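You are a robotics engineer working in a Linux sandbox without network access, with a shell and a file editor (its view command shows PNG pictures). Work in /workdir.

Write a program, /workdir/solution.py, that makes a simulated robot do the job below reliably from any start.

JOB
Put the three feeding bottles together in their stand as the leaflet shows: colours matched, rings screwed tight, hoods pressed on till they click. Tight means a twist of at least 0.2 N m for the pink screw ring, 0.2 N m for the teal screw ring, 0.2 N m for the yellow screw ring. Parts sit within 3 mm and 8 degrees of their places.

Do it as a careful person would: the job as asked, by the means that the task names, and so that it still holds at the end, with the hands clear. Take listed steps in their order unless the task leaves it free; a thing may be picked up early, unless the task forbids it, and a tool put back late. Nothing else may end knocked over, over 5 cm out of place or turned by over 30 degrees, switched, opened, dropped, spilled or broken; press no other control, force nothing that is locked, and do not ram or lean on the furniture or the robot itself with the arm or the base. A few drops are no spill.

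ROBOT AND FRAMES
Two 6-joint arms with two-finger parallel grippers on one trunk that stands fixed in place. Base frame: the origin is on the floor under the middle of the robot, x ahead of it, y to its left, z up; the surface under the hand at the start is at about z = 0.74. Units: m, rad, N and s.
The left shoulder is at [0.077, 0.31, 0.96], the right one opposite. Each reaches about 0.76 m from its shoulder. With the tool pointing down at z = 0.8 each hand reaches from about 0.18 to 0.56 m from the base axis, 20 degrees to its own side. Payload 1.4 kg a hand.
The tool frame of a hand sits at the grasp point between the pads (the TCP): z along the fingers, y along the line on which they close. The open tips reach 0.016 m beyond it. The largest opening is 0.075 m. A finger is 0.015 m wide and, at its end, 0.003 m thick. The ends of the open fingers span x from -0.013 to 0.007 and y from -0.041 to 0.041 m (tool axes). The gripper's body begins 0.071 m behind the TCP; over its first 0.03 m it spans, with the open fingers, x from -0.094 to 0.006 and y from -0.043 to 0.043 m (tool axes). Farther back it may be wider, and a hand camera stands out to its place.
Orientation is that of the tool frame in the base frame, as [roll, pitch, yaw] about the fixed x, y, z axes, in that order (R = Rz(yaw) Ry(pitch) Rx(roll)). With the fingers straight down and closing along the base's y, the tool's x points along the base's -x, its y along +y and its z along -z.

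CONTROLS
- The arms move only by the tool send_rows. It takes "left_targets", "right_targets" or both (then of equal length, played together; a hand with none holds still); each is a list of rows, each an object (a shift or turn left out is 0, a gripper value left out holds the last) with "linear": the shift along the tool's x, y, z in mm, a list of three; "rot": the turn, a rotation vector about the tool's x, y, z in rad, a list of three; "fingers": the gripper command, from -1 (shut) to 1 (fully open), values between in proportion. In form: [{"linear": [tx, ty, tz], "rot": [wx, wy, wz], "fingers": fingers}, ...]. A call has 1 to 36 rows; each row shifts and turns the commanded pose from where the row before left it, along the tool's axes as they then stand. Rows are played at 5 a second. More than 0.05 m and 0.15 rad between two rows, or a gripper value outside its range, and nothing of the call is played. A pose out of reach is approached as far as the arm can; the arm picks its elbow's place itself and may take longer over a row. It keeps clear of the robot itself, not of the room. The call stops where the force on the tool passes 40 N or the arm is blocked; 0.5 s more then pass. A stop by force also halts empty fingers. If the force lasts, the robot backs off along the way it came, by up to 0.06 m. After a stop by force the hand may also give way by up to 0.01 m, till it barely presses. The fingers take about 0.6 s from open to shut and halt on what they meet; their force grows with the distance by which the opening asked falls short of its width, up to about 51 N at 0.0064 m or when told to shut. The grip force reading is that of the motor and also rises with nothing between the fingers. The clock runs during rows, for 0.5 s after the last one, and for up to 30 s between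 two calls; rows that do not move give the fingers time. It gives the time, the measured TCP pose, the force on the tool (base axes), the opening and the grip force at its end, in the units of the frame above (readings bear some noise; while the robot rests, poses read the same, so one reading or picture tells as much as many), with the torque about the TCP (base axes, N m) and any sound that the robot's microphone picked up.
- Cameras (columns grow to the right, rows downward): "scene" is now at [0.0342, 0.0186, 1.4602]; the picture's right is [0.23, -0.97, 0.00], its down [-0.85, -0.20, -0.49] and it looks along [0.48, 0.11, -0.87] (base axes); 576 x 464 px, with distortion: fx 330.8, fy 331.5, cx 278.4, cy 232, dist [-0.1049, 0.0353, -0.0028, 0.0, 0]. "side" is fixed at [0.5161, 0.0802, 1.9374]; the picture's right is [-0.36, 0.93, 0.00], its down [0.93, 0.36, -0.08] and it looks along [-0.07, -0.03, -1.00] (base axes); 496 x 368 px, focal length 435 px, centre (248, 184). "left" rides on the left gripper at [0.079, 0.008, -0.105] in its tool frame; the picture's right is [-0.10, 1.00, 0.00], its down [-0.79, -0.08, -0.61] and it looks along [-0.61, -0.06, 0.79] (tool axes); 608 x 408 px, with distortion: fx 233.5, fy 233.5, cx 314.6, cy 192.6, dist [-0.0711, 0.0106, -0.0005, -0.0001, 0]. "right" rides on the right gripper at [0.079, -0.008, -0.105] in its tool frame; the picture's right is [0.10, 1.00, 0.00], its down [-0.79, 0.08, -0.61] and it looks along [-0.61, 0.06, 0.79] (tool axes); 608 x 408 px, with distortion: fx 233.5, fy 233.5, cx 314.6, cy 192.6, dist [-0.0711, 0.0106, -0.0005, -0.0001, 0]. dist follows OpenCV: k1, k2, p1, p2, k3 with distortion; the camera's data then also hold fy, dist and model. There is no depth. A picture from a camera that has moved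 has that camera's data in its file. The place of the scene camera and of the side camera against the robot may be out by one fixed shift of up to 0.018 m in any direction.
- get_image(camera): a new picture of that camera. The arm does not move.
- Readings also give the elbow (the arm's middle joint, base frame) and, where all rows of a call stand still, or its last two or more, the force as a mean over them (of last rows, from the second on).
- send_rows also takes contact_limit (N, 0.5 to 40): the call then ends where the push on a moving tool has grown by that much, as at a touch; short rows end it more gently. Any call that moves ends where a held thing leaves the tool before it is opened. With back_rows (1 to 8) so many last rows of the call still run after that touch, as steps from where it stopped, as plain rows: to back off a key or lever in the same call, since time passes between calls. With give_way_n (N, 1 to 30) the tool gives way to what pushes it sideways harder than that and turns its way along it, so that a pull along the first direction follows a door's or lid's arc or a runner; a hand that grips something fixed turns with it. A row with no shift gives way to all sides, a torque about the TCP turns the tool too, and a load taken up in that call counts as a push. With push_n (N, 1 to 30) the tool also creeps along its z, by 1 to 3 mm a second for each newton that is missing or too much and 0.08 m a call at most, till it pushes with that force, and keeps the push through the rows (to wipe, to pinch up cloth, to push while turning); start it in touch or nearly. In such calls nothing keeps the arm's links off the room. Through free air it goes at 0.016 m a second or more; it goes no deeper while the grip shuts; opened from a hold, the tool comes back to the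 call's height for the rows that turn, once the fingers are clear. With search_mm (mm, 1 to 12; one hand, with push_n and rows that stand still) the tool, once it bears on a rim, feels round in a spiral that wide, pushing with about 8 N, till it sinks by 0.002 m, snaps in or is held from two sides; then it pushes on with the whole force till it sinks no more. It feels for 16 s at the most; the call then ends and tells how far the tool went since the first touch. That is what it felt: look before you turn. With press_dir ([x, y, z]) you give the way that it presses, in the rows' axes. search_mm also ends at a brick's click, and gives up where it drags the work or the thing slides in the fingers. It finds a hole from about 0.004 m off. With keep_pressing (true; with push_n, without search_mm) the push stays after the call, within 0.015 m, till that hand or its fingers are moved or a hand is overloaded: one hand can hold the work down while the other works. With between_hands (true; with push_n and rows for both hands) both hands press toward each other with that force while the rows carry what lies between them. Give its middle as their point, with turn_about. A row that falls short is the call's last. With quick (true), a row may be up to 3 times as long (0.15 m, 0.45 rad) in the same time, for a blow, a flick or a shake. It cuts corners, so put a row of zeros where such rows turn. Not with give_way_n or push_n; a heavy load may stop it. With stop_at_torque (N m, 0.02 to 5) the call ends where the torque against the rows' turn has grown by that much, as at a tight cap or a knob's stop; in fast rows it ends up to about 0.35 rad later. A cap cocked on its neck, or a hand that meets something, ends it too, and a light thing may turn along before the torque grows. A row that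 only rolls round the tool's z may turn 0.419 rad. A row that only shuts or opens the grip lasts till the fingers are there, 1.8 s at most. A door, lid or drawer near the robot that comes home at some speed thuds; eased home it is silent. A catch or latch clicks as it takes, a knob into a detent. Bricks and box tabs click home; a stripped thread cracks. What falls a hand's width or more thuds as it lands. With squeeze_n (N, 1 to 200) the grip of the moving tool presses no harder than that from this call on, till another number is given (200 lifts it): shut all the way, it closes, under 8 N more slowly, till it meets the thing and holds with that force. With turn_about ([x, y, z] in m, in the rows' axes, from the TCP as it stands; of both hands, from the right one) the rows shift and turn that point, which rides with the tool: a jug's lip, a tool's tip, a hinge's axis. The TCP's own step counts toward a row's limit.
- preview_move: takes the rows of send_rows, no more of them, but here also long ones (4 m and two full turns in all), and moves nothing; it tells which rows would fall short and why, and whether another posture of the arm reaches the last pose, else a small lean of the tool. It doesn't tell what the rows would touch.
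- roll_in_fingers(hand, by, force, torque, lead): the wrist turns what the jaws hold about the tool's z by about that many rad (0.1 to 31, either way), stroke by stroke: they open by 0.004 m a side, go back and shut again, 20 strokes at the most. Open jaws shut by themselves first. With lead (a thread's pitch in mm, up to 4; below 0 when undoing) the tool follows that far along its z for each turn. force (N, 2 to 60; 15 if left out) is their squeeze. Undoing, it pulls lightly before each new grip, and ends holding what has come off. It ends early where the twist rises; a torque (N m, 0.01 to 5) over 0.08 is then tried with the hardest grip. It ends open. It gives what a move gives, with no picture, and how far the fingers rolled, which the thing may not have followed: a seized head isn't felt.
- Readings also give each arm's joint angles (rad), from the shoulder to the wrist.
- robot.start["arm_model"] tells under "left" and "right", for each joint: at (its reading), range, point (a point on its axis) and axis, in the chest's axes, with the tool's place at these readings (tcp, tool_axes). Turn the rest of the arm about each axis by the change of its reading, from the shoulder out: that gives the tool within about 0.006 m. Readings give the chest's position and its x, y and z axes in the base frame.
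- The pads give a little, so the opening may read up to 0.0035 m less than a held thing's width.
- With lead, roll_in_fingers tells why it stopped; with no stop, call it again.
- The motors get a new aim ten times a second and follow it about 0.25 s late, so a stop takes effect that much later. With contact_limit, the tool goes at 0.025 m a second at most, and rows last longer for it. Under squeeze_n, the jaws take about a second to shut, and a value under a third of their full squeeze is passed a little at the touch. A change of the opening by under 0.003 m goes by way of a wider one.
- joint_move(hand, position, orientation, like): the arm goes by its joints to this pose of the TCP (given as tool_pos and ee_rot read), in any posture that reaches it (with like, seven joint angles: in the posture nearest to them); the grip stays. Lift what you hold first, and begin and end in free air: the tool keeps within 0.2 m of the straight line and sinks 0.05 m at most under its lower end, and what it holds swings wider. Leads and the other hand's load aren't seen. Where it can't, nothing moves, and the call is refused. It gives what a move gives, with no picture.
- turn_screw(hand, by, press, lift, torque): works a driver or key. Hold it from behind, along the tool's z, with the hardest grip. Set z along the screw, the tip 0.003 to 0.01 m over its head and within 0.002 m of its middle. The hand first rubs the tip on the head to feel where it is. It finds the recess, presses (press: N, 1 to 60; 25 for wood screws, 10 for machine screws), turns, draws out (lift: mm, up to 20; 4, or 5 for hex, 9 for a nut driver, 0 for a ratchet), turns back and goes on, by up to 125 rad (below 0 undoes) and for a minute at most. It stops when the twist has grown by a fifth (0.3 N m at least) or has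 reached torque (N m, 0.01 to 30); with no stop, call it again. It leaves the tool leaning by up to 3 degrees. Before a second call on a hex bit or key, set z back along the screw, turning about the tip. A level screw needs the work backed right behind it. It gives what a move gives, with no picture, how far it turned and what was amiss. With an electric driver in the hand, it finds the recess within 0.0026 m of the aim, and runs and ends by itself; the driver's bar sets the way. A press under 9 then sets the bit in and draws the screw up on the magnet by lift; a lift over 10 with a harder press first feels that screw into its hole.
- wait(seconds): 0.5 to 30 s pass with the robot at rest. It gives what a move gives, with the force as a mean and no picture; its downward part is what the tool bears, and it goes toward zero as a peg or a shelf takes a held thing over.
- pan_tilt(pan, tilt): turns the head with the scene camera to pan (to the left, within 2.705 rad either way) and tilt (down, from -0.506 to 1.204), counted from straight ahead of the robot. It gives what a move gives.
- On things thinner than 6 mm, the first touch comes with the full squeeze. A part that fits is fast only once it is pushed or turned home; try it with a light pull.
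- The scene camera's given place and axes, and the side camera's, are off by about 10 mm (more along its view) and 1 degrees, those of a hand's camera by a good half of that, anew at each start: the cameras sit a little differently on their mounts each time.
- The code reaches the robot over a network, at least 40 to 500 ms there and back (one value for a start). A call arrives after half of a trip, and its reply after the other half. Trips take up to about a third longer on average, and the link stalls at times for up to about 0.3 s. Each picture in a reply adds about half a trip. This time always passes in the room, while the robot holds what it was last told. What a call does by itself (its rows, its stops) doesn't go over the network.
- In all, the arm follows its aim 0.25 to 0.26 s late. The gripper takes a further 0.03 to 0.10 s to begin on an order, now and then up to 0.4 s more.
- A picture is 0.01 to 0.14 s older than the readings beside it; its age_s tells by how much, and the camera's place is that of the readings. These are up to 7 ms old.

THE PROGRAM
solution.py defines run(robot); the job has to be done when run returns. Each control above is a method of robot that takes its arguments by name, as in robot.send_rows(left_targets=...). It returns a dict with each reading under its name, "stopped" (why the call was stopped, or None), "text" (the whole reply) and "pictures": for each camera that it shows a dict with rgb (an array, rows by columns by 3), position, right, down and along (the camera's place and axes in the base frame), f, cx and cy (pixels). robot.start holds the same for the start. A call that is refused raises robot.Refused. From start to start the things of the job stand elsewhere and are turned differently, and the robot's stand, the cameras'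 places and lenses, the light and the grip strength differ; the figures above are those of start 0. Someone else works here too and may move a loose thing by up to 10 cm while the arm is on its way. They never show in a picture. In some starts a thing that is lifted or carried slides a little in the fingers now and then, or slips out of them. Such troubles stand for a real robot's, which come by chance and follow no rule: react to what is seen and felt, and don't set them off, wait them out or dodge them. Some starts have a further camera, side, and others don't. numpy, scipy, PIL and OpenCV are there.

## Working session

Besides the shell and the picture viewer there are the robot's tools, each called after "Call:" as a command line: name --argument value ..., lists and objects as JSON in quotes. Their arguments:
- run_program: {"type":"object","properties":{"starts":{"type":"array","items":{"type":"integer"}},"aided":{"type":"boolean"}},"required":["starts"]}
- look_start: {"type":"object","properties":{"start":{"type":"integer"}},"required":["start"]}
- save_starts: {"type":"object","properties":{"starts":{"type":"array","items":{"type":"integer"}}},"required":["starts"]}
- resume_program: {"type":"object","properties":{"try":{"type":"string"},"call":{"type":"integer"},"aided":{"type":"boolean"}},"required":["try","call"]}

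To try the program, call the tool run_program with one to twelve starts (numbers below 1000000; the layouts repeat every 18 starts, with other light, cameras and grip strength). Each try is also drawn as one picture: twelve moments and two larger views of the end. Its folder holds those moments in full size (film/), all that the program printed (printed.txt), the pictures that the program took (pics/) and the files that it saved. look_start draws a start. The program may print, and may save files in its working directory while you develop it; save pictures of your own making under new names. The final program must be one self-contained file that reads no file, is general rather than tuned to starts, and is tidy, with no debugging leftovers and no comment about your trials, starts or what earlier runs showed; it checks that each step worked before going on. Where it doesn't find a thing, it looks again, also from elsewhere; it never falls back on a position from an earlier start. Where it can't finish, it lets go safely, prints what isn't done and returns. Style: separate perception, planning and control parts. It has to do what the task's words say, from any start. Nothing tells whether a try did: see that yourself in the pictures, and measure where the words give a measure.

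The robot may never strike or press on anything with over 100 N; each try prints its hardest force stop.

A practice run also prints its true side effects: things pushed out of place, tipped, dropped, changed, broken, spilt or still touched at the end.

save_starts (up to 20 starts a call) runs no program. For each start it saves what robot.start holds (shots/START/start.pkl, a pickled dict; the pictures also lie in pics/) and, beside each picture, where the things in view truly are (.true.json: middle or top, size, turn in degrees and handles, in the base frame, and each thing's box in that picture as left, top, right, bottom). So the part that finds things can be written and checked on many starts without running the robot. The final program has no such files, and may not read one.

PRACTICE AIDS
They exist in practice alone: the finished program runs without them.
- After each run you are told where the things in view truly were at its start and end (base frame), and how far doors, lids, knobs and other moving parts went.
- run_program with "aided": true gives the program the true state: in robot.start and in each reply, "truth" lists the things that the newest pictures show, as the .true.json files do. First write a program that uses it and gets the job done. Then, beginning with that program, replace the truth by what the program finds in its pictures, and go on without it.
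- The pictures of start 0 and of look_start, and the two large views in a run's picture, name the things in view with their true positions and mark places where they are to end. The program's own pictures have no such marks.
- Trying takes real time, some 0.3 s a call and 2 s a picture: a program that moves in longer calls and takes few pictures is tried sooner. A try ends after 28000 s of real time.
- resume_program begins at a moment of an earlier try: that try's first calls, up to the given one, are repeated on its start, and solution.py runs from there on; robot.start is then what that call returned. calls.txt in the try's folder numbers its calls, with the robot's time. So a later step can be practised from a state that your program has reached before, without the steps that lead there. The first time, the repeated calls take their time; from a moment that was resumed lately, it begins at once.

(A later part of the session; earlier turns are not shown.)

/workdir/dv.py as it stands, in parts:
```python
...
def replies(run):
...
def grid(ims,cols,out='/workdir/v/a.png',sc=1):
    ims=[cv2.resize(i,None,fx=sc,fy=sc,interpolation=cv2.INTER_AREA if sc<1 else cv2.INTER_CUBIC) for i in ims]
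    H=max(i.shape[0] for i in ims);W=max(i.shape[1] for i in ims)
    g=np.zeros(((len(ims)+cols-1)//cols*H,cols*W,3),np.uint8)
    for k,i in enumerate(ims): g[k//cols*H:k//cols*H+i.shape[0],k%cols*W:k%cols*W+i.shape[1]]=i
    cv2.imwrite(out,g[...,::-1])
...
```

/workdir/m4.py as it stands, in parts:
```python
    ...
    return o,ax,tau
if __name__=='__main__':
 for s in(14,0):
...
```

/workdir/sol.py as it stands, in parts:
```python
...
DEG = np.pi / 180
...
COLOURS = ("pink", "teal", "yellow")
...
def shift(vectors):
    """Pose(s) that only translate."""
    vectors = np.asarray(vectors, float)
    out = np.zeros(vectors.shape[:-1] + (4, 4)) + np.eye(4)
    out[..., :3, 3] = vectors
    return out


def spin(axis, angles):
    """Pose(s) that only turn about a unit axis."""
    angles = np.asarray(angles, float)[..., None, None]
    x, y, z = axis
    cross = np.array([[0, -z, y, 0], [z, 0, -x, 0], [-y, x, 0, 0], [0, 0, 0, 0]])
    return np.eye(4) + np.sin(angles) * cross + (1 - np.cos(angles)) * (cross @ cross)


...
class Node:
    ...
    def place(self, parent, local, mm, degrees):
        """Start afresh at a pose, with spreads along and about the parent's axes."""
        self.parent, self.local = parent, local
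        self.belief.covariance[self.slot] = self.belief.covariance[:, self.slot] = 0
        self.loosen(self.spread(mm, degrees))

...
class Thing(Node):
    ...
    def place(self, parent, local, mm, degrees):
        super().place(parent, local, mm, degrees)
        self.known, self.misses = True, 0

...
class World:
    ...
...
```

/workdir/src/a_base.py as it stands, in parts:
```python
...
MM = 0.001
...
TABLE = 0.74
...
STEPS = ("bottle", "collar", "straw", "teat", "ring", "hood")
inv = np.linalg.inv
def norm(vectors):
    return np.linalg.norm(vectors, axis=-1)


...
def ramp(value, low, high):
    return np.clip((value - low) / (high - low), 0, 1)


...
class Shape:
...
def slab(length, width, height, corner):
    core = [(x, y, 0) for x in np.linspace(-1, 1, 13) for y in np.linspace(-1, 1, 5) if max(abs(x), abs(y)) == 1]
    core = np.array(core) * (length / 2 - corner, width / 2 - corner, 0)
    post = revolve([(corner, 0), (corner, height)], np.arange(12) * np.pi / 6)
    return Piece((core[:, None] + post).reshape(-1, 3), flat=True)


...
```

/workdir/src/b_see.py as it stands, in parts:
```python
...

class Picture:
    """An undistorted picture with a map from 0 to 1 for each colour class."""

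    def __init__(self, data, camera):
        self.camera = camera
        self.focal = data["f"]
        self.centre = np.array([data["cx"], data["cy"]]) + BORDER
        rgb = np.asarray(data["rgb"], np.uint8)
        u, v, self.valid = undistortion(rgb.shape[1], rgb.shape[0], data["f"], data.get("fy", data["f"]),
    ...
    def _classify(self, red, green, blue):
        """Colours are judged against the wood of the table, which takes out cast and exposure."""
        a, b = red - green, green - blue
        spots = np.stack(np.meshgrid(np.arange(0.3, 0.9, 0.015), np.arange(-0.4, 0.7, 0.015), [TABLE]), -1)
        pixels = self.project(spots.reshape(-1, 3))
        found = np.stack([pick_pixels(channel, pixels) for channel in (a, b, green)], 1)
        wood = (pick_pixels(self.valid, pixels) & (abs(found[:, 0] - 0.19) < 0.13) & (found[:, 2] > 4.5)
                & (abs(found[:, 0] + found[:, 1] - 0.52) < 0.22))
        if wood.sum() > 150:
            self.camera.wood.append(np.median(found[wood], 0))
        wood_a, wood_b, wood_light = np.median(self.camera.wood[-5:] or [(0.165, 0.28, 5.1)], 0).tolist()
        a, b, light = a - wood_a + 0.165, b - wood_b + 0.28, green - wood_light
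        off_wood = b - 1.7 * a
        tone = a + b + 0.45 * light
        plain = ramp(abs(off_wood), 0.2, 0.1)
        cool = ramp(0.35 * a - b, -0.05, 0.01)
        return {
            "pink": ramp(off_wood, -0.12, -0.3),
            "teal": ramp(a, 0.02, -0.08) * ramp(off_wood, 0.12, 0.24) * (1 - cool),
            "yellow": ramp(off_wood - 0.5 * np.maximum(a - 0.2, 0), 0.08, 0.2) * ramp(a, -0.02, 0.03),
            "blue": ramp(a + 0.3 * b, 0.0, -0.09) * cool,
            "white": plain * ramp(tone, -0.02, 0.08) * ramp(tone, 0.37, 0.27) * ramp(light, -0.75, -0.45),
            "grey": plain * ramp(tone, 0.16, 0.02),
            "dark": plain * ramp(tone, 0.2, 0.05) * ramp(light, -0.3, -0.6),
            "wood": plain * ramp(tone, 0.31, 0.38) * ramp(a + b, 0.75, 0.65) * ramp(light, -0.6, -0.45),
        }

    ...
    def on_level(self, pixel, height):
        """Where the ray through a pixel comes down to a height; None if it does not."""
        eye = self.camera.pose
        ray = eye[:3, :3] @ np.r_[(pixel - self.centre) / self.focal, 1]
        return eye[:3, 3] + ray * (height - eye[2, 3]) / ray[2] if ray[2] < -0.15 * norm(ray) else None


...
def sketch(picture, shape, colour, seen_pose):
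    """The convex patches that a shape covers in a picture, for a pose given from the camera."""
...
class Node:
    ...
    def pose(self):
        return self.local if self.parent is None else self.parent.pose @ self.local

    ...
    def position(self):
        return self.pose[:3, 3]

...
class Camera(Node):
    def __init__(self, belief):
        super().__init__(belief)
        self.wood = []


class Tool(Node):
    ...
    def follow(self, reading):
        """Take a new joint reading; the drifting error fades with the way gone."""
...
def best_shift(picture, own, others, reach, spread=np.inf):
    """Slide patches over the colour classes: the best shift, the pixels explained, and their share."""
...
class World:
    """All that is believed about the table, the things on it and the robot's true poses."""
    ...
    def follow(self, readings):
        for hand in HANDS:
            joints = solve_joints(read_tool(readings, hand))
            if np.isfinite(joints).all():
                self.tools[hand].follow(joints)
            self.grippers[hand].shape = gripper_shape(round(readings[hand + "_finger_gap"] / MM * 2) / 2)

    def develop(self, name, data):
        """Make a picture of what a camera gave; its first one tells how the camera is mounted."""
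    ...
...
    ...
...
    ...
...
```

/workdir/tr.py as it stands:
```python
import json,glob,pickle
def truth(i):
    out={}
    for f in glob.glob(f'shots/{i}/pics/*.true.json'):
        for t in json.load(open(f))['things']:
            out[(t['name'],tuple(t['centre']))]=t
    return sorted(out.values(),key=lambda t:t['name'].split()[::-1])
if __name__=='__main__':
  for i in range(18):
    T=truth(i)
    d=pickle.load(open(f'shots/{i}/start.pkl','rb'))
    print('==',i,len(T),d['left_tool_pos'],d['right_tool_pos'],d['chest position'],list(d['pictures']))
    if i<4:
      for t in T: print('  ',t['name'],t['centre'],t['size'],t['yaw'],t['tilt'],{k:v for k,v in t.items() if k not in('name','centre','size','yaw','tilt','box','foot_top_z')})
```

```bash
        if name not in self.cameras:
            self.cameras[name] = Camera(self.belief)
            if name in HANDS:
                tool = self.tools[name]
                read = shift(ARM_BASE[name]) @ link_frames(tool.reading)[-1]
                self.cameras[name].place(tool, inv(read) @ stated_pose(data), 5, 0.7)
            else:
                self.cameras[name].place(None, stated_pose(data), 14, 1.2)
        return Picture(data, self.cameras[name])

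    def backdrop(self, picture, leave_out, near=None):
        """Patches of the known things; with near, only of those in about the same line of sight."""
        to_camera, patches = inv(picture.camera.pose), []
        for other in self.things + list(self.grippers.values()):
            if other.known and other not in leave_out:
                seen = to_camera @ other.pose
                if near is not None:
                    a, b = seen[:3, 3], (to_camera @ near.pose)[:3, 3]
                    if norm(a / norm(a) - b / norm(b)) > other.shape.radius / norm(a) + near.shape.radius / norm(b) + 0.1:
                        continue
                patches += sketch(picture, other.shape, other.colour, seen)
        return patches

    def measure(self, picture, thing, slack=0.0):
        """Fit a thing, with more doubt about its pose if slack is given, and take in the fit if it is good."""
        jacobian = adjoint(inv(thing.pose)) @ (thing.motion() - picture.camera.motion())
        prior = jacobian @ self.belief.covariance @ jacobian.T + slack
        fit = Fit(picture, thing, self.backdrop(picture, [thing], thing), prior)
        if fit.good:
            thing.loosen(slack)
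            self.belief.update(jacobian, fit.information, fit.pull)
            thing.misses = 0
        return fit

    def track(self, picture):
        """Measure the known things, the largest in the picture first; gives those that were seen."""
        eye = picture.camera.position
        known = sorted((thing for thing in self.things if thing.known),
                       key=lambda thing: (thing is self.leaflet, norm(thing.position - eye) / thing.shape.radius))
        fits = {thing: self.measure(picture, thing) for thing in known}
        for thing in known:
            if not fits[thing].good and fits[thing].in_view > 0.3:
                fits[thing] = self.measure(picture, thing)
            if not fits[thing].good and fits[thing].in_view > 0.6:
                thing.misses += 1
        return {thing for thing in known if fits[thing].good}

    def find_table(self, picture):
        """The table top as a rectangle: its pose and its half sizes."""
        cell = 5 * MM
        spots = np.stack(np.meshgrid(np.arange(0.1, 1.3, cell), np.arange(-0.9, 1.2, cell), [TABLE]), -1)[:, :, 0]
        wood = sample(picture.classes["wood"] * picture.valid, picture.project(spots)) > 0.5
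        labels, count = ndimage.label(ndimage.binary_opening(wood, np.ones((3, 3))))
        sizes = np.bincount(labels.ravel())
        if count:
            points = spots[labels == 1 + sizes[1:].argmax()][:, :2].astype(np.float32)
            centre, sides, degrees = cv2.minAreaRect(points)
            quarter_turns = round(degrees / 90)
            self.table = (shift((*centre, TABLE)) @ spin(Z, (degrees - 90 * quarter_turns) * DEG),
                          np.roll(sides, quarter_turns) / 2)

    def inside_table(self, points):
        """How far points lie inside the edges of the table."""
        pose, half = self.table
        return (half - abs(carry(inv(pose), points)[..., :2])).min(-1)

    def ground(self, point):
        """The height of the surface on which a part at this point would rest."""
        for thing in [self.stand] + self.trays:
            top = thing.shape.pieces[0].points.max(0)
            if thing.known and (abs(carry(inv(thing.pose), point)[0, :2]) < top[:2]).all():
                return TABLE + top[2]
        return TABLE

    def plausible(self, kind, point):
        if self.inside_table(point)[0] < -0.015 or min(norm((point - base)[:2]) for base in ARM_BASE.values()) > 0.9:
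            return False
        behind = carry(inv(self.leaflet.pose), point)[0]
        return kind == "leaflet" or not (self.leaflet.known and behind[0] > -0.005 and abs(behind[1]) < 0.21 + 0.3 * behind[0])

    def seeds(self, picture, colour, size, others):
        """Pixels in the middle of blobs of a colour that no known thing explains."""
        free = picture.classes[colour] * picture.valid
        for patch in others:
            if patch.colour == colour:
                cv2.fillConvexPoly(free, np.round(patch.pixels).astype(np.int32), 0)
                cv2.polylines(free, [np.round(patch.pixels).astype(np.int32)], True, 0, 4)
        radius = size * picture.focal / (picture.camera.position[2] - TABLE + 0.1)
        step = max(1, int(radius / 3))
        dense = ndimage.gaussian_filter(cv2.blur(free, (step, step))[::step, ::step], radius / step / 2)
        peaks = np.argwhere((dense == ndimage.maximum_filter(dense, int(2 * radius / step) | 1)) & (dense > 0.12))
        peaks = peaks[np.argsort(-dense[tuple(peaks.T)])][:, ::-1] * step
        return [pixel for pixel in peaks.astype(float) if picture.on_level(pixel, TABLE) is not None]

    def guesses(self, picture, thing, seed, others, fallen):
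        """The best pose near a seed pixel for each way in which the thing may rest."""
        to_camera, shape = inv(picture.camera.pose), thing.shape
        family = [(thing, np.eye(4))] + [(part, inv(thing.pose) @ part.pose) for part in self.parts if part.rides_on(thing)]
        middle = shape.points.mean(0) if thing is self.leaflet else np.zeros(3)
        rests = RESTS.get(thing.kind, [UPRIGHT])
        for rest in rests if fallen else rests[:2 if thing.kind == "collar" else 1]:
            leaning = spin(X, rest[0] * DEG)
            lift = -carry(leaning, shape.points)[:, 2].min()

            def attempt(yaw, pixel, reach):
                point = picture.on_level(pixel, TABLE + lift + middle[2])
                if point is None or self.inside_table(point)[0] < -0.06:
                    return 0, 0, yaw, pixel, None
                if thing.kind in STEPS:
                    point = picture.on_level(pixel, self.ground(point) + lift)
                pose = shift(point) @ spin(Z, yaw) @ leaning @ shift(-middle)
                own = [patch for member, offset in family
                       for patch in sketch(picture, member.shape, member.colour, to_camera @ pose @ offset)]
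                if not own:
                    return 0, 0, yaw, pixel, None
                pixels = reach * shape.radius * picture.focal / norm(point - picture.camera.position)
                moved, gain, share = best_shift(picture, own, others, int(np.clip(pixels, 2, 60)))
                return gain, share, yaw, pixel + moved, pose

            if thing is self.leaflet:
                yaws = np.arange(-30, 31, 10)
            elif rest[0] % 180 or thing.kind not in STEPS:
                yaws = np.arange(0, 360, 15 if thing.kind not in STEPS else 20)
            else:
                yaws = np.arange(0, 180 if thing.kind == "collar" else 1, 15)
            best = max((attempt(yaw * DEG, seed, 0.8) for yaw in yaws), key=lambda tried: tried[0])
            for turn in (6, 3, 0):
                if best[1] > 0.05:
                    turns = {-turn, 0, turn} if len(yaws) > 1 else {0}
                    best = max((attempt(best[2] + t * DEG, best[3], 0.15) for t in turns), key=lambda tried: tried[0])
            if best[1] > 0.12 and self.plausible(thing.kind, best[4][:3, 3]):
                yield Guess(best[0], thing.kind, best[4], rest)

    def search(self, picture, wanted, fallen=False):
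        """Look all over a picture for things; with fallen, also for parts that have toppled. Gives those found."""
        found = set()
        for colour in dict.fromkeys(thing.colour for thing in wanted):
            group = [thing for thing in wanted if thing.colour == colour]
            absent = [thing for thing in self.things if any(thing is other or thing.rides_on(other) for other in group)]
            others = self.backdrop(picture, absent)
            kinds = {thing.kind: thing for thing in group}
            size = min(thing.shape.radius for thing in group) * 0.7
            guesses = []
            for seed in self.seeds(picture, colour, size, others)[:25]:
                span = 5 * size * picture.focal / (picture.camera.position[2] - TABLE)
                near = [patch for patch in others
                        if (patch.pixels.min(0) < seed + span).all() and (patch.pixels.max(0) > seed - span).all()]
                for thing in kinds.values():
                    guesses += self.guesses(picture, thing, seed, near, fallen)
            for guess in sorted(guesses, key=lambda guess: -guess.gain):
                free = [thing for thing in group if thing.kind == guess.kind and thing not in found]
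                if free:
                    thing = min(free, key=lambda thing: norm(thing.position - guess.pose[:3, 3]))
                    if self.adopt(picture, thing, guess, [other for other in absent if other not in found]):
                        found.add(thing)
        return found

    def adopt(self, picture, thing, guess, absent):
        """Move a thing to a guessed pose if that still explains fresh pixels and its outline fits."""
        own = sketch(picture, thing.shape, thing.colour, inv(picture.camera.pose) @ guess.pose)
        if thing.kind in STEPS and best_shift(picture, own, self.backdrop(picture, absent), 1)[2] < 0.12:
            return False
        before = dict(vars(thing)), self.belief.covariance.copy()
        _, tilt_spread, height_spread = guess.rest
        thing.place(None, guess.pose, (20, 20, height_spread), (tilt_spread, tilt_spread, 8))
        if self.measure(picture, thing).good:
            return True
        vars(thing).update(before[0])
        self.belief.covariance = before[1]
        return False

    def discover(self, picture, fallen=False):
        """Search a picture for whatever is not known or was not where it was believed, large things first."""
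        found = set()
        for group in ([self.leaflet], self.trays, [self.stand], self.parts):
            wanted = [thing for thing in group if thing.parent is None and (thing.misses or not thing.known)]
            found |= self.search(picture, wanted, fallen)
        return found


E
cat > build.py <<'E'
import glob,sys
src=''.join(open(f).read() for f in sorted(glob.glob('/workdir/src/[a-y]_*.py')))
open('/workdir/sol.py','w').write(src)
if len(sys.argv)>1:
    open('/workdir/solution.py','w').write(src+(open('/workdir/src/z_debug.py').read() if sys.argv[1]=='dev' else ''))
E
cat >> dv.py <<'E'
def overlay(S,W,pic,seen=None,sc=2,grip=True):
    im=cv2.resize(pic.rgb,None,fx=sc,fy=sc,interpolation=cv2.INTER_CUBIC);tc=np.linalg.inv(pic.camera.pose)
    for t in W.things+(list(W.grippers.values()) if grip else []):
        if not t.known: continue
        P=S.sketch(pic,t.shape,t.colour,tc@t.pose)
        for c in {p.colour for p in P}:
            m=np.zeros(im.shape[:2],np.uint8)
            for p in P:
                if p.colour==c: cv2.fillConvexPoly(m,(((p.pixels+.5)*sc-.5)*16).astype(np.int32),1,shift=4)
            im[(m-cv2.erode(m,cv2.getStructuringElement(cv2.MORPH_CROSS,(3,3))))>0]=(0,0,255) if seen is None or t in seen else (255,0,0)
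    return im
E
cat > t8.py <<'E'
import build,sol as S,time,sys
from dv import *
ims=[]
for s in map(int,sys.argv[1:]):
    c,p,l,t=replies(f'03?_start{s+18}')[0];t0=time.time()
    W=S.World();W.follow(l);pic=W.develop(c,p);W.find_table(pic)
    m=W.measure
    def mm(pic,th,*a):
        f=m(pic,th,*a)
        if not f.good or th.kind not in S.STEPS: print('  ',th,th.position.round(3),'%.2f %.2f %.2f %.1f'%(f.in_view,f.support,f.fill,f.surprise))
        return f
    W.measure=mm
    W.discover(pic);print(s,'%.1f'%(time.time()-t0),W.table[1]*2,[str(t) for t in W.things if not t.known])
    ims.append(overlay(S,W,pic)[150:780,100:1200])
grid(ims,2,sc=.8)
E
python3 t8.py 14 0
```

```text
   grey tube tray [ 0.431 -0.239  0.74 ] 1.00 0.98 0.91 1.4
   grey post tray [ 0.422 -0.237  0.74 ] 0.87 0.78 0.94 3.9
14 6.2 [0.818  1.3189] ['white leaflet', 'white stand', 'blue straw', 'white teat', 'white teat', 'white teat']
   grey tube tray [ 0.489 -0.13   0.74 ] 1.00 0.92 0.80 0.8
   grey post tray [ 0.483 -0.13   0.74 ] 0.84 0.70 0.88 14.0
0 5.4 [0.85  1.325] ['white leaflet', 'white stand', 'yellow bottle', 'white teat', 'white teat', 'white teat']
```

View /workdir/v/a.png

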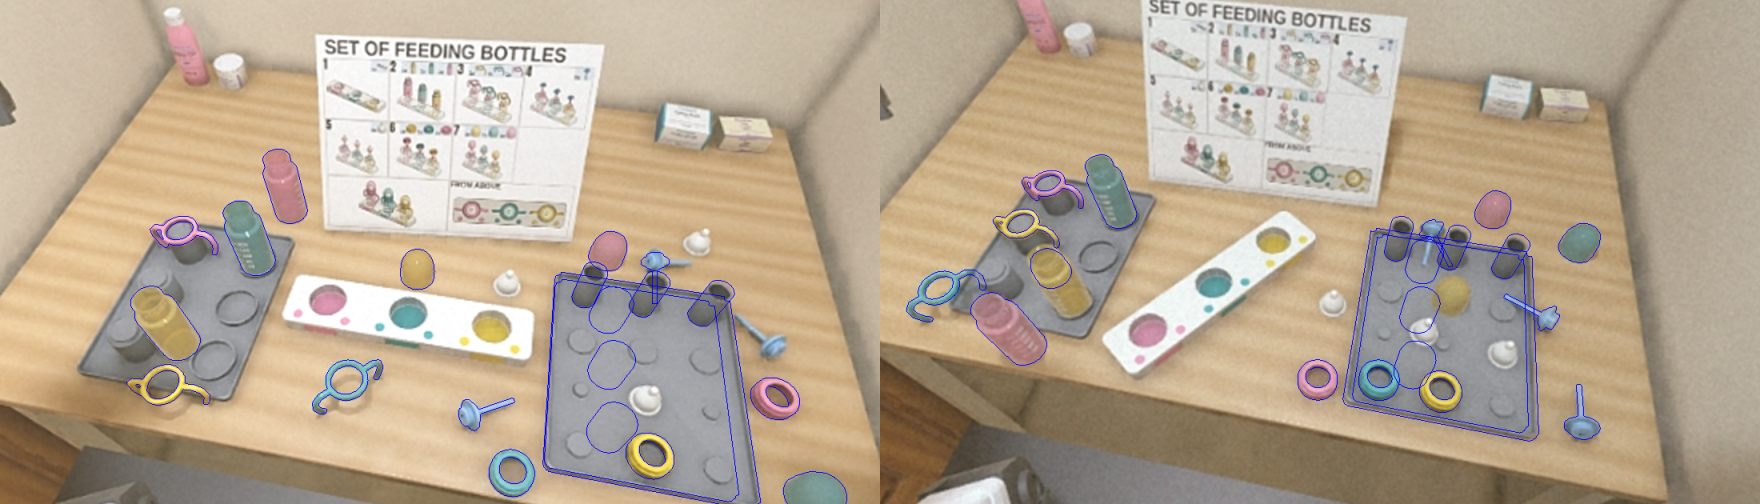

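```bash
cd /workdir && cat >> dv.py <<'E'
def classes(pic):
    C=dict(pink=(255,0,150),teal=(0,220,120),yellow=(255,230,0),blue=(0,60,255),white=(255,255,255),grey=(90,90,90),wood=(70,30,0))
    return np.clip(sum(pic.classes[k][...,None]*np.float32(v) for k,v in C.items())-pic.classes['dark'][...,None]*np.float32([60,60,0]),0,255).astype(np.uint8)
E
cat > t9.py <<'E'
import build,sol as S,time,sys
from dv import *
ims=[]
for s,i in((14,0),(0,0),(13,0),(3,2),(0,9),(8,11)):
    c,p,l,t=replies(f'03?_start{s+18}')[i]
    W=S.World();W.follow(l);pic=W.develop(c,p);sl=slice(60,380) if i==0 else slice(10,330)
    ims.append(np.r_[pic.rgb[sl],classes(pic)[sl]] if i else classes(pic)[sl])
grid(ims,3,sc=.9)
E
python3 t9.py
```

```text
(no output)
```

View /workdir/v/a.png

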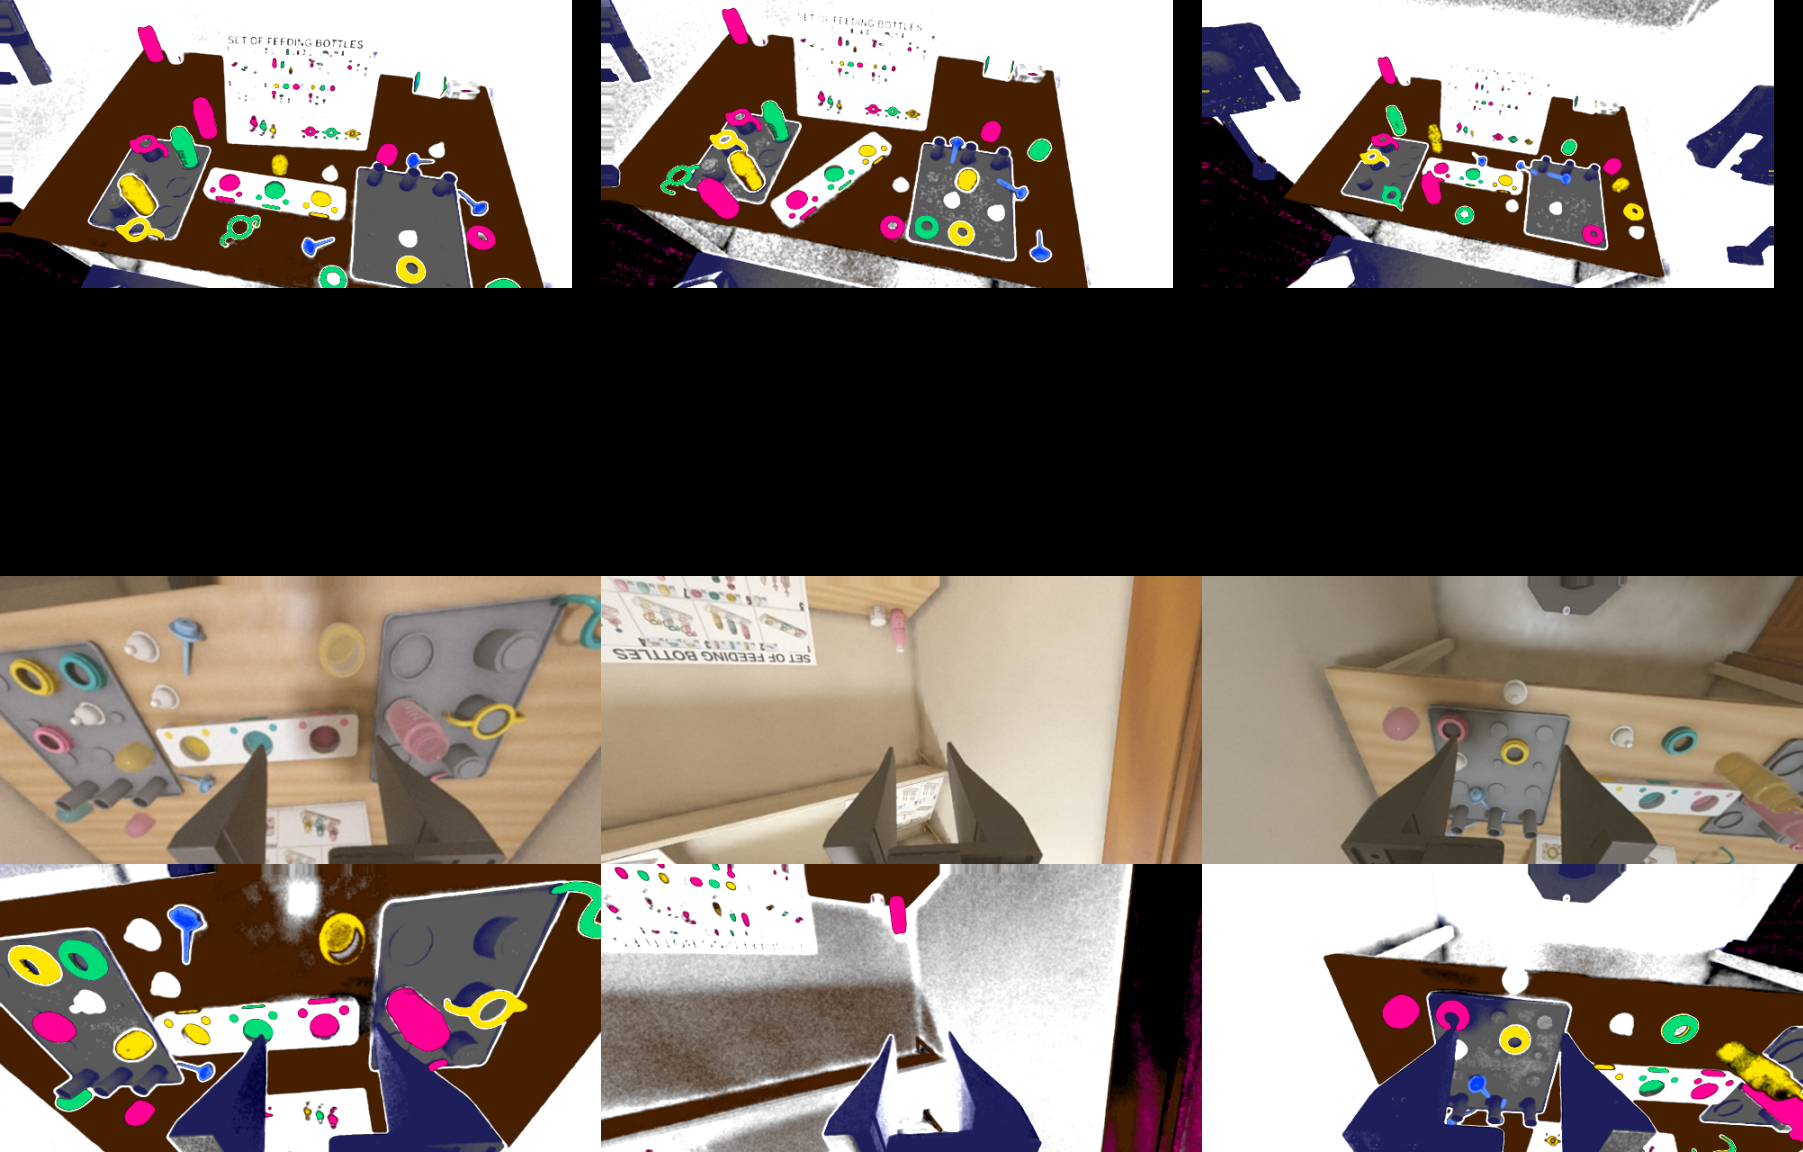

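```bash
cd /workdir && cat > ed.py <<'E'
def sub(f,*pairs):
    f='/workdir/src/'+f if '/' not in f else f
    s=open(f).read()
    for a,b in zip(pairs[::2],pairs[1::2]):
        assert s.count(a)==1,(s.count(a),a)
        s=s.replace(a,b)
    open(f,'w').write(s)
def between(f,a,b,new):
    f='/workdir/src/'+f
    s=open(f).read();assert s.count(a)==1,(s.count(a),a);i=s.index(a);j=s.index(b,i+1) if b else len(s)
    open(f,'w').write(s[:i]+new+s[j:])
E
python3 - <<'E'
from ed import *
between('b_see.py','            "pink": ramp','            "grey"','''            "pink": unblurred(-off_wood, 0.1, 0.25),
            "teal": unblurred(off_wood, 0.1, 0.22) * ramp(a, 0.03, -0.05) * (1 - cool),
            "yellow": unblurred(off_wood - 0.3 * np.maximum(a - 0.2, 0), 0.04, 0.14) * ramp(a, -0.01, 0.04),
            "blue": ramp(a + 0.3 * b, 0.02, -0.07) * cool,
            "white": plain * ramp(tone, 0.0, 0.08) * ramp(tone, 0.33, 0.23) * ramp(light, -0.65, -0.35),
''')
sub('b_see.py','class Picture:','''def unblurred(strength, low, high):
    """Membership by the strength of a colour, without the fringe that bleeds out of a strong patch."""
    peak = cv2.dilate(strength, np.ones((7, 7), np.uint8))
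    return ramp(strength, low, high) * ramp(strength / np.maximum(peak, low), 0.3, 0.55)


class Picture:''',
'''        return [pixel for pixel in peaks.astype(float) if picture.on_level(pixel, TABLE) is not None]''',
'''        return list(peaks.astype(float))''',
'''        free = picture.classes[colour] * picture.valid
''','''        pose, half = self.table
        top = Shape([slab(*(2 * half / MM + 30), 0, 1)])
        free = np.zeros(picture.valid.shape, np.float32)
        for patch in sketch(picture, top, colour, inv(picture.camera.pose) @ pose):
            cv2.fillConvexPoly(free, patch.pixels.astype(np.int32), 1)
        free *= picture.classes[colour] * picture.valid
''',
'''        if thing.kind in STEPS and best_shift(''','''        if best_shift(''',
'''            self.camera.wood.append(np.median(found[wood], 0))
        wood_a, wood_b, wood_light = np.median(self.camera.wood[-5:] or [(0.165, 0.28, 5.1)], 0).tolist()''',
'''            self.camera.wood = np.median(found[wood], 0).tolist()
        wood_a, wood_b, wood_light = self.camera.wood''','self.wood = []','self.wood = (0.165, 0.28, 5.1)')
E
cat > t10.py <<'E'
import build,sol as S,time,sys
from dv import *
def err(W,s):
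    E=[]
    for t in truth(s):
        k=t['name'].split()[-1];c=t['name'].split()[0];P=[p for p in W.things if p.kind==k and p.known and(c not in S.COLOURS or p.colour==c)]
        if not P: continue
        p=min(P,key=lambda p:np.linalg.norm(p.position-t['centre']));E.append((p,p.position+[0,0,.014*(k=='stand')]-t['centre'],t))
    A=np.array([[[1,0,-p.position[1]],[0,1,p.position[0]]] for p,e,t in E]);b=np.array([e[:2] for p,e,t in E]);ok=np.linalg.norm(b-np.median(b,0),axis=1)<.015
    x=np.linalg.lstsq(A[ok].reshape(-1,3),b[ok].ravel(),rcond=None)[0]
    return x,[(p,np.r_[e[:2]-a@x,e[2]]*1000,t) for (p,e,t),a in zip(E,A)]
def survey(s,verbose=False,show=()):
    R=replies(f'03?_start{s+18}');W=S.World();ims=[];out=[]
    for i in[0,2,3,4,5,6,7,11,12,13,14,15,16]:
        c,p,l,t=R[i];W.follow(l);pic=W.develop(c,p)
        if i==0: W.find_table(pic)
        elif hasattr(W,'calibrate_fingers'): W.calibrate_fingers(pic,c)
        seen=W.track(pic);f=W.discover(pic)
        if verbose: print(i,len(seen),'found',[str(x) for x in f] if i else len(f),'miss',[str(x) for x in W.things if x.misses])
        if i in show: ims.append(overlay(S,W,pic,seen|f))
        out.append((c,pic,pic.camera.pose.copy(),seen,l))
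    return W,ims,out
if __name__=='__main__':
  for s in map(int,sys.argv[1:]):
    t0=time.time();W,ims,_=survey(s);x,E=err(W,s)
    print(s,'%.0fs'%(time.time()-t0),(x*1000).round(),'rms',np.median(np.abs([e for p,e,t in E]),0).round(1),'MISSING',[str(t) for t in W.things if not t.known],[(str(p),e.round().tolist()) for p,e,t in E if np.abs(e).max()>2.5])
E
export OPENBLAS_NUM_THREADS=1; (python3 t10.py 0 1 2 3 4 5 6 7 8 > v/1.txt 2>&1 &  python3 t10.py 9 10 11 12 13 14 15 16 17 >v/2.txt 2>&1; wait); cat v/1.txt v/2.txt | cut -c1-330
```

```text
0 21s [ 3.  1. -3.] rms [0.7 3.1 0.4] MISSING ['white leaflet'] [('teal bottle', [1.0, 3.0, -3.0]), ('yellow bottle', [-1.0, 4.0, -4.0]), ('pink collar', [1.0, 4.0, -3.0]), ('teal collar', [-1.0, 6.0, -2.0]), ('yellow collar', [0.0, 4.0, -2.0]), ('pink hood', [2.0, -3.0, -0.0]), ('blue straw', [-1.0, -4.0, 1.0]), ('blue straw', 
1 17s [-5.  3. -7.] rms [1.  1.1 0.2] MISSING ['white leaflet', 'blue straw', 'blue straw', 'pink ring', 'teal hood'] [('pink bottle', [1.0, 1.0, -3.0]), ('yellow collar', [-0.0, 3.0, -1.0]), ('blue straw', [15.0, 139.0, -0.0]), ('blue straw', [-48.0, 320.0, 3.0]), ('white teat', [3.0, -1.0, 0.0]), ('white teat', [279.0, 160.0, 
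2 29s [ 5. -3.  8.] rms [0.6 0.7 0.2] MISSING ['white leaflet', 'pink collar', 'yellow collar'] [('teal collar', [-1.0, 3.0, -0.0]), ('pink ring', [1.0, -3.0, -0.0])]
3 14s [-7.  1. -4.] rms [0.5 1.7 0.1] MISSING [] [('pink bottle', [0.0, 3.0, -3.0]), ('teal collar', [-1.0, 4.0, -2.0]), ('yellow collar', [1.0, 4.0, -2.0]), ('pink ring', [0.0, -3.0, 0.0]), ('blue straw', [-2.0, -5.0, 1.0])]
4 16s [ 7. -3. -2.] rms [0.7 1.5 0.2] MISSING ['white leaflet'] [('pink bottle', [1.0, 4.0, -4.0]), ('pink collar', [2.0, 3.0, -2.0]), ('teal collar', [-2.0, 3.0, -2.0]), ('yellow collar', [-1.0, 3.0, 1.0]), ('pink ring', [1.0, -3.0, -0.0]), ('white teat', [-0.0, -3.0, -0.0]), ('white teat', [0.0, -3.0, 0.0])]
5 20s [ -2.  14. -13.] rms [0.7 2.  0.2] MISSING ['white leaflet'] [('pink bottle', [1.0, 4.0, -3.0]), ('yellow bottle', [-1.0, 3.0, -0.0]), ('teal collar', [1.0, 8.0, -2.0]), ('pink ring', [-1.0, -3.0, 0.0]), ('white teat', [-0.0, -4.0, 0.0])]
6 17s [ 2.  2. -5.] rms [0.7 1.5 0.1] MISSING ['white leaflet', 'blue straw'] [('yellow collar', [2.0, 3.0, -0.0]), ('blue straw', [161.0, 8.0, 2.0])]
7 13s [ 4.  7. -8.] rms [0.9 3.4 0.2] MISSING [] [('pink bottle', [1.0, 10.0, -0.0]), ('teal bottle', [0.0, 3.0, -0.0]), ('yellow bottle', [-0.0, 3.0, 0.0]), ('pink collar', [68.0, -110.0, 6.0]), ('teal collar', [-1.0, 3.0, 0.0]), ('yellow collar', [2.0, 4.0, 4.0]), ('pink hood', [3.0, -2.0, 0.0]), ('pink ring', [0.0, -5.0, -0.0
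8 13s [13.  9. -6.] rms [0.7 2.6 0.8] MISSING [] [('pink bottle', [1.0, 2.0, -3.0]), ('teal bottle', [1.0, 3.0, -4.0]), ('pink collar', [1.0, 4.0, -2.0]), ('teal collar', [1.0, 3.0, -1.0]), ('yellow collar', [1.0, 3.0, -3.0]), ('pink hood', [-0.0, -3.0, -0.0]), ('pink ring', [-0.0, -3.0, -0.0]), ('blue straw', [-7.0, -13.0, 1.0]
9 16s [4. 1. 3.] rms [0.7 2.4 0.2] MISSING [] [('pink bottle', [3.0, 3.0, 0.0]), ('pink collar', [1.0, 4.0, 0.0]), ('teal collar', [-1.0, 4.0, 0.0]), ('yellow collar', [0.0, 3.0, 0.0]), ('pink hood', [-1.0, -4.0, -0.0]), ('blue straw', [1.0, -3.0, 1.0]), ('white teat', [0.0, -3.0, 0.0]), ('white teat', [-0.0, -3.0, -0.0])]
10 17s [ 1. -0.  1.] rms [0.3 0.6 0.1] MISSING ['white leaflet', 'grey post tray', 'pink bottle', 'teal bottle', 'yellow bottle', 'pink collar', 'teal collar', 'yellow collar'] []
11 29s [ -5.   3. -16.] rms [0.4 1.3 0.2] MISSING ['white leaflet'] [('pink collar', [1.0, 4.0, -1.0]), ('teal collar', [-1.0, 3.0, -0.0]), ('pink hood', [1.0, -2.0, -3.0]), ('pink ring', [0.0, -3.0, -4.0]), ('white teat', [-0.0, -3.0, 0.0])]
12 15s [ -0.   1. -17.] rms [0.3 1.2 0.1] MISSING ['white leaflet', 'yellow bottle'] [('teal collar', [-1.0, 4.0, -1.0]), ('yellow collar', [0.0, 3.0, 1.0])]
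13 15s [7. 5. 1.] rms [0.4 1.2 0.1] MISSING ['white leaflet'] [('teal bottle', [1.0, 3.0, 0.0]), ('pink collar', [2.0, 3.0, -1.0]), ('yellow collar', [0.0, 3.0, -0.0]), ('pink hood', [1.0, -3.0, -0.0]), ('white teat', [-0.0, -3.0, -0.0])]
14 15s [-4. -5. -7.] rms [1.  2.  0.1] MISSING ['white leaflet'] [('yellow bottle', [-1.0, 3.0, -0.0]), ('pink collar', [1.0, 4.0, 0.0]), ('pink ring', [-0.0, -3.0, -0.0])]
15 22s [ 3. -2. -1.] rms [0.2 1.  0.1] MISSING ['grey post tray', 'pink bottle', 'yellow bottle', 'pink collar', 'teal collar'] []
16 12s [ 2.  6. 10.] rms [0.6 2.2 0.2] MISSING ['yellow bottle'] [('teal bottle', [-2.0, 4.0, 0.0]), ('pink collar', [2.0, 3.0, 1.0]), ('teal collar', [-1.0, 4.0, 1.0]), ('yellow collar', [0.0, 3.0, 1.0]), ('pink ring', [-0.0, -3.0, -0.0]), ('blue straw', [0.0, -3.0, 2.0])]
17 10s [-1.  6.  2.] rms [0.3 1.6 0.3] MISSING ['white leaflet'] [('pink collar', [2.0, 5.0, 0.0]), ('teal collar', [-2.0, 3.0, 2.0]), ('yellow collar', [-0.0, 3.0, 2.0])]
```

```bash
cd /workdir && cat > t11.py <<'E'
import build,sol as S,time,sys,types
from dv import *
from sol import *
def truepose(t):
    k=t['name'].split()[-1]
    return shift(np.array(t['centre'])-[0,0,.014*(k=='stand')])@spin(Z,t['yaw']*DEG)@spin(X,t['tilt']*DEG)
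def calibrated(s):
    R=replies(f'03?_start{s+18}');W=World();out=[]
    for t in truth(s):
        k=t['name'].split()[-1];c=t['name'].split()[0]
        if k=='collar' and t['tilt']: continue
        p=[p for p in W.things if p.kind==k and not p.known and(c not in COLOURS or p.colour==c)][0];p.place(None,truepose(t),.3 if k!='stand' else 1,(.1,.1,.3) if k!='straw' else 2)
    I=[0,2,3,4,5,6,7,11,12,13,14,15,16];P={}
    for n in(0,1):
      for i in I:
        c,p,l,t=R[i];W.follow(l)
        if not n: P[i]=W.develop(c,p)
        seen=W.track(P[i])
        if n and len(seen)>2: P[i].camera=types.SimpleNamespace(pose=P[i].camera.pose.copy(),position=P[i].camera.position.copy(),local=P[i].camera.local.copy());P[i].oth=W.backdrop(P[i],[W.stand]);P[i].name=c;out.append(P[i])
    return W,out
if __name__=='__main__':
    ims=[]
    W,P=calibrated(7);W.find_table(P[0])
    for pic in P:
        pic.camera.motion=lambda:0
    W.discover(P[0]);print([(str(t),t.position) for t in W.things[:4]],len(P))
    for i in(0,2,3,9): ims.append(overlay(S,W,P[i])[(0 if i else 200):(560 if i else 760),200:1100])
    grid(ims,2)
E
python3 t11.py
```

```text
[('white leaflet', array([0., 0., 0.])), ('white stand', array([0.5861, 0.1333, 0.7396])), ('grey tube tray', array([ 0.4797, -0.2231,  0.74  ])), ('grey post tray', array([0.4776, 0.4855, 0.7399]))] 11
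```

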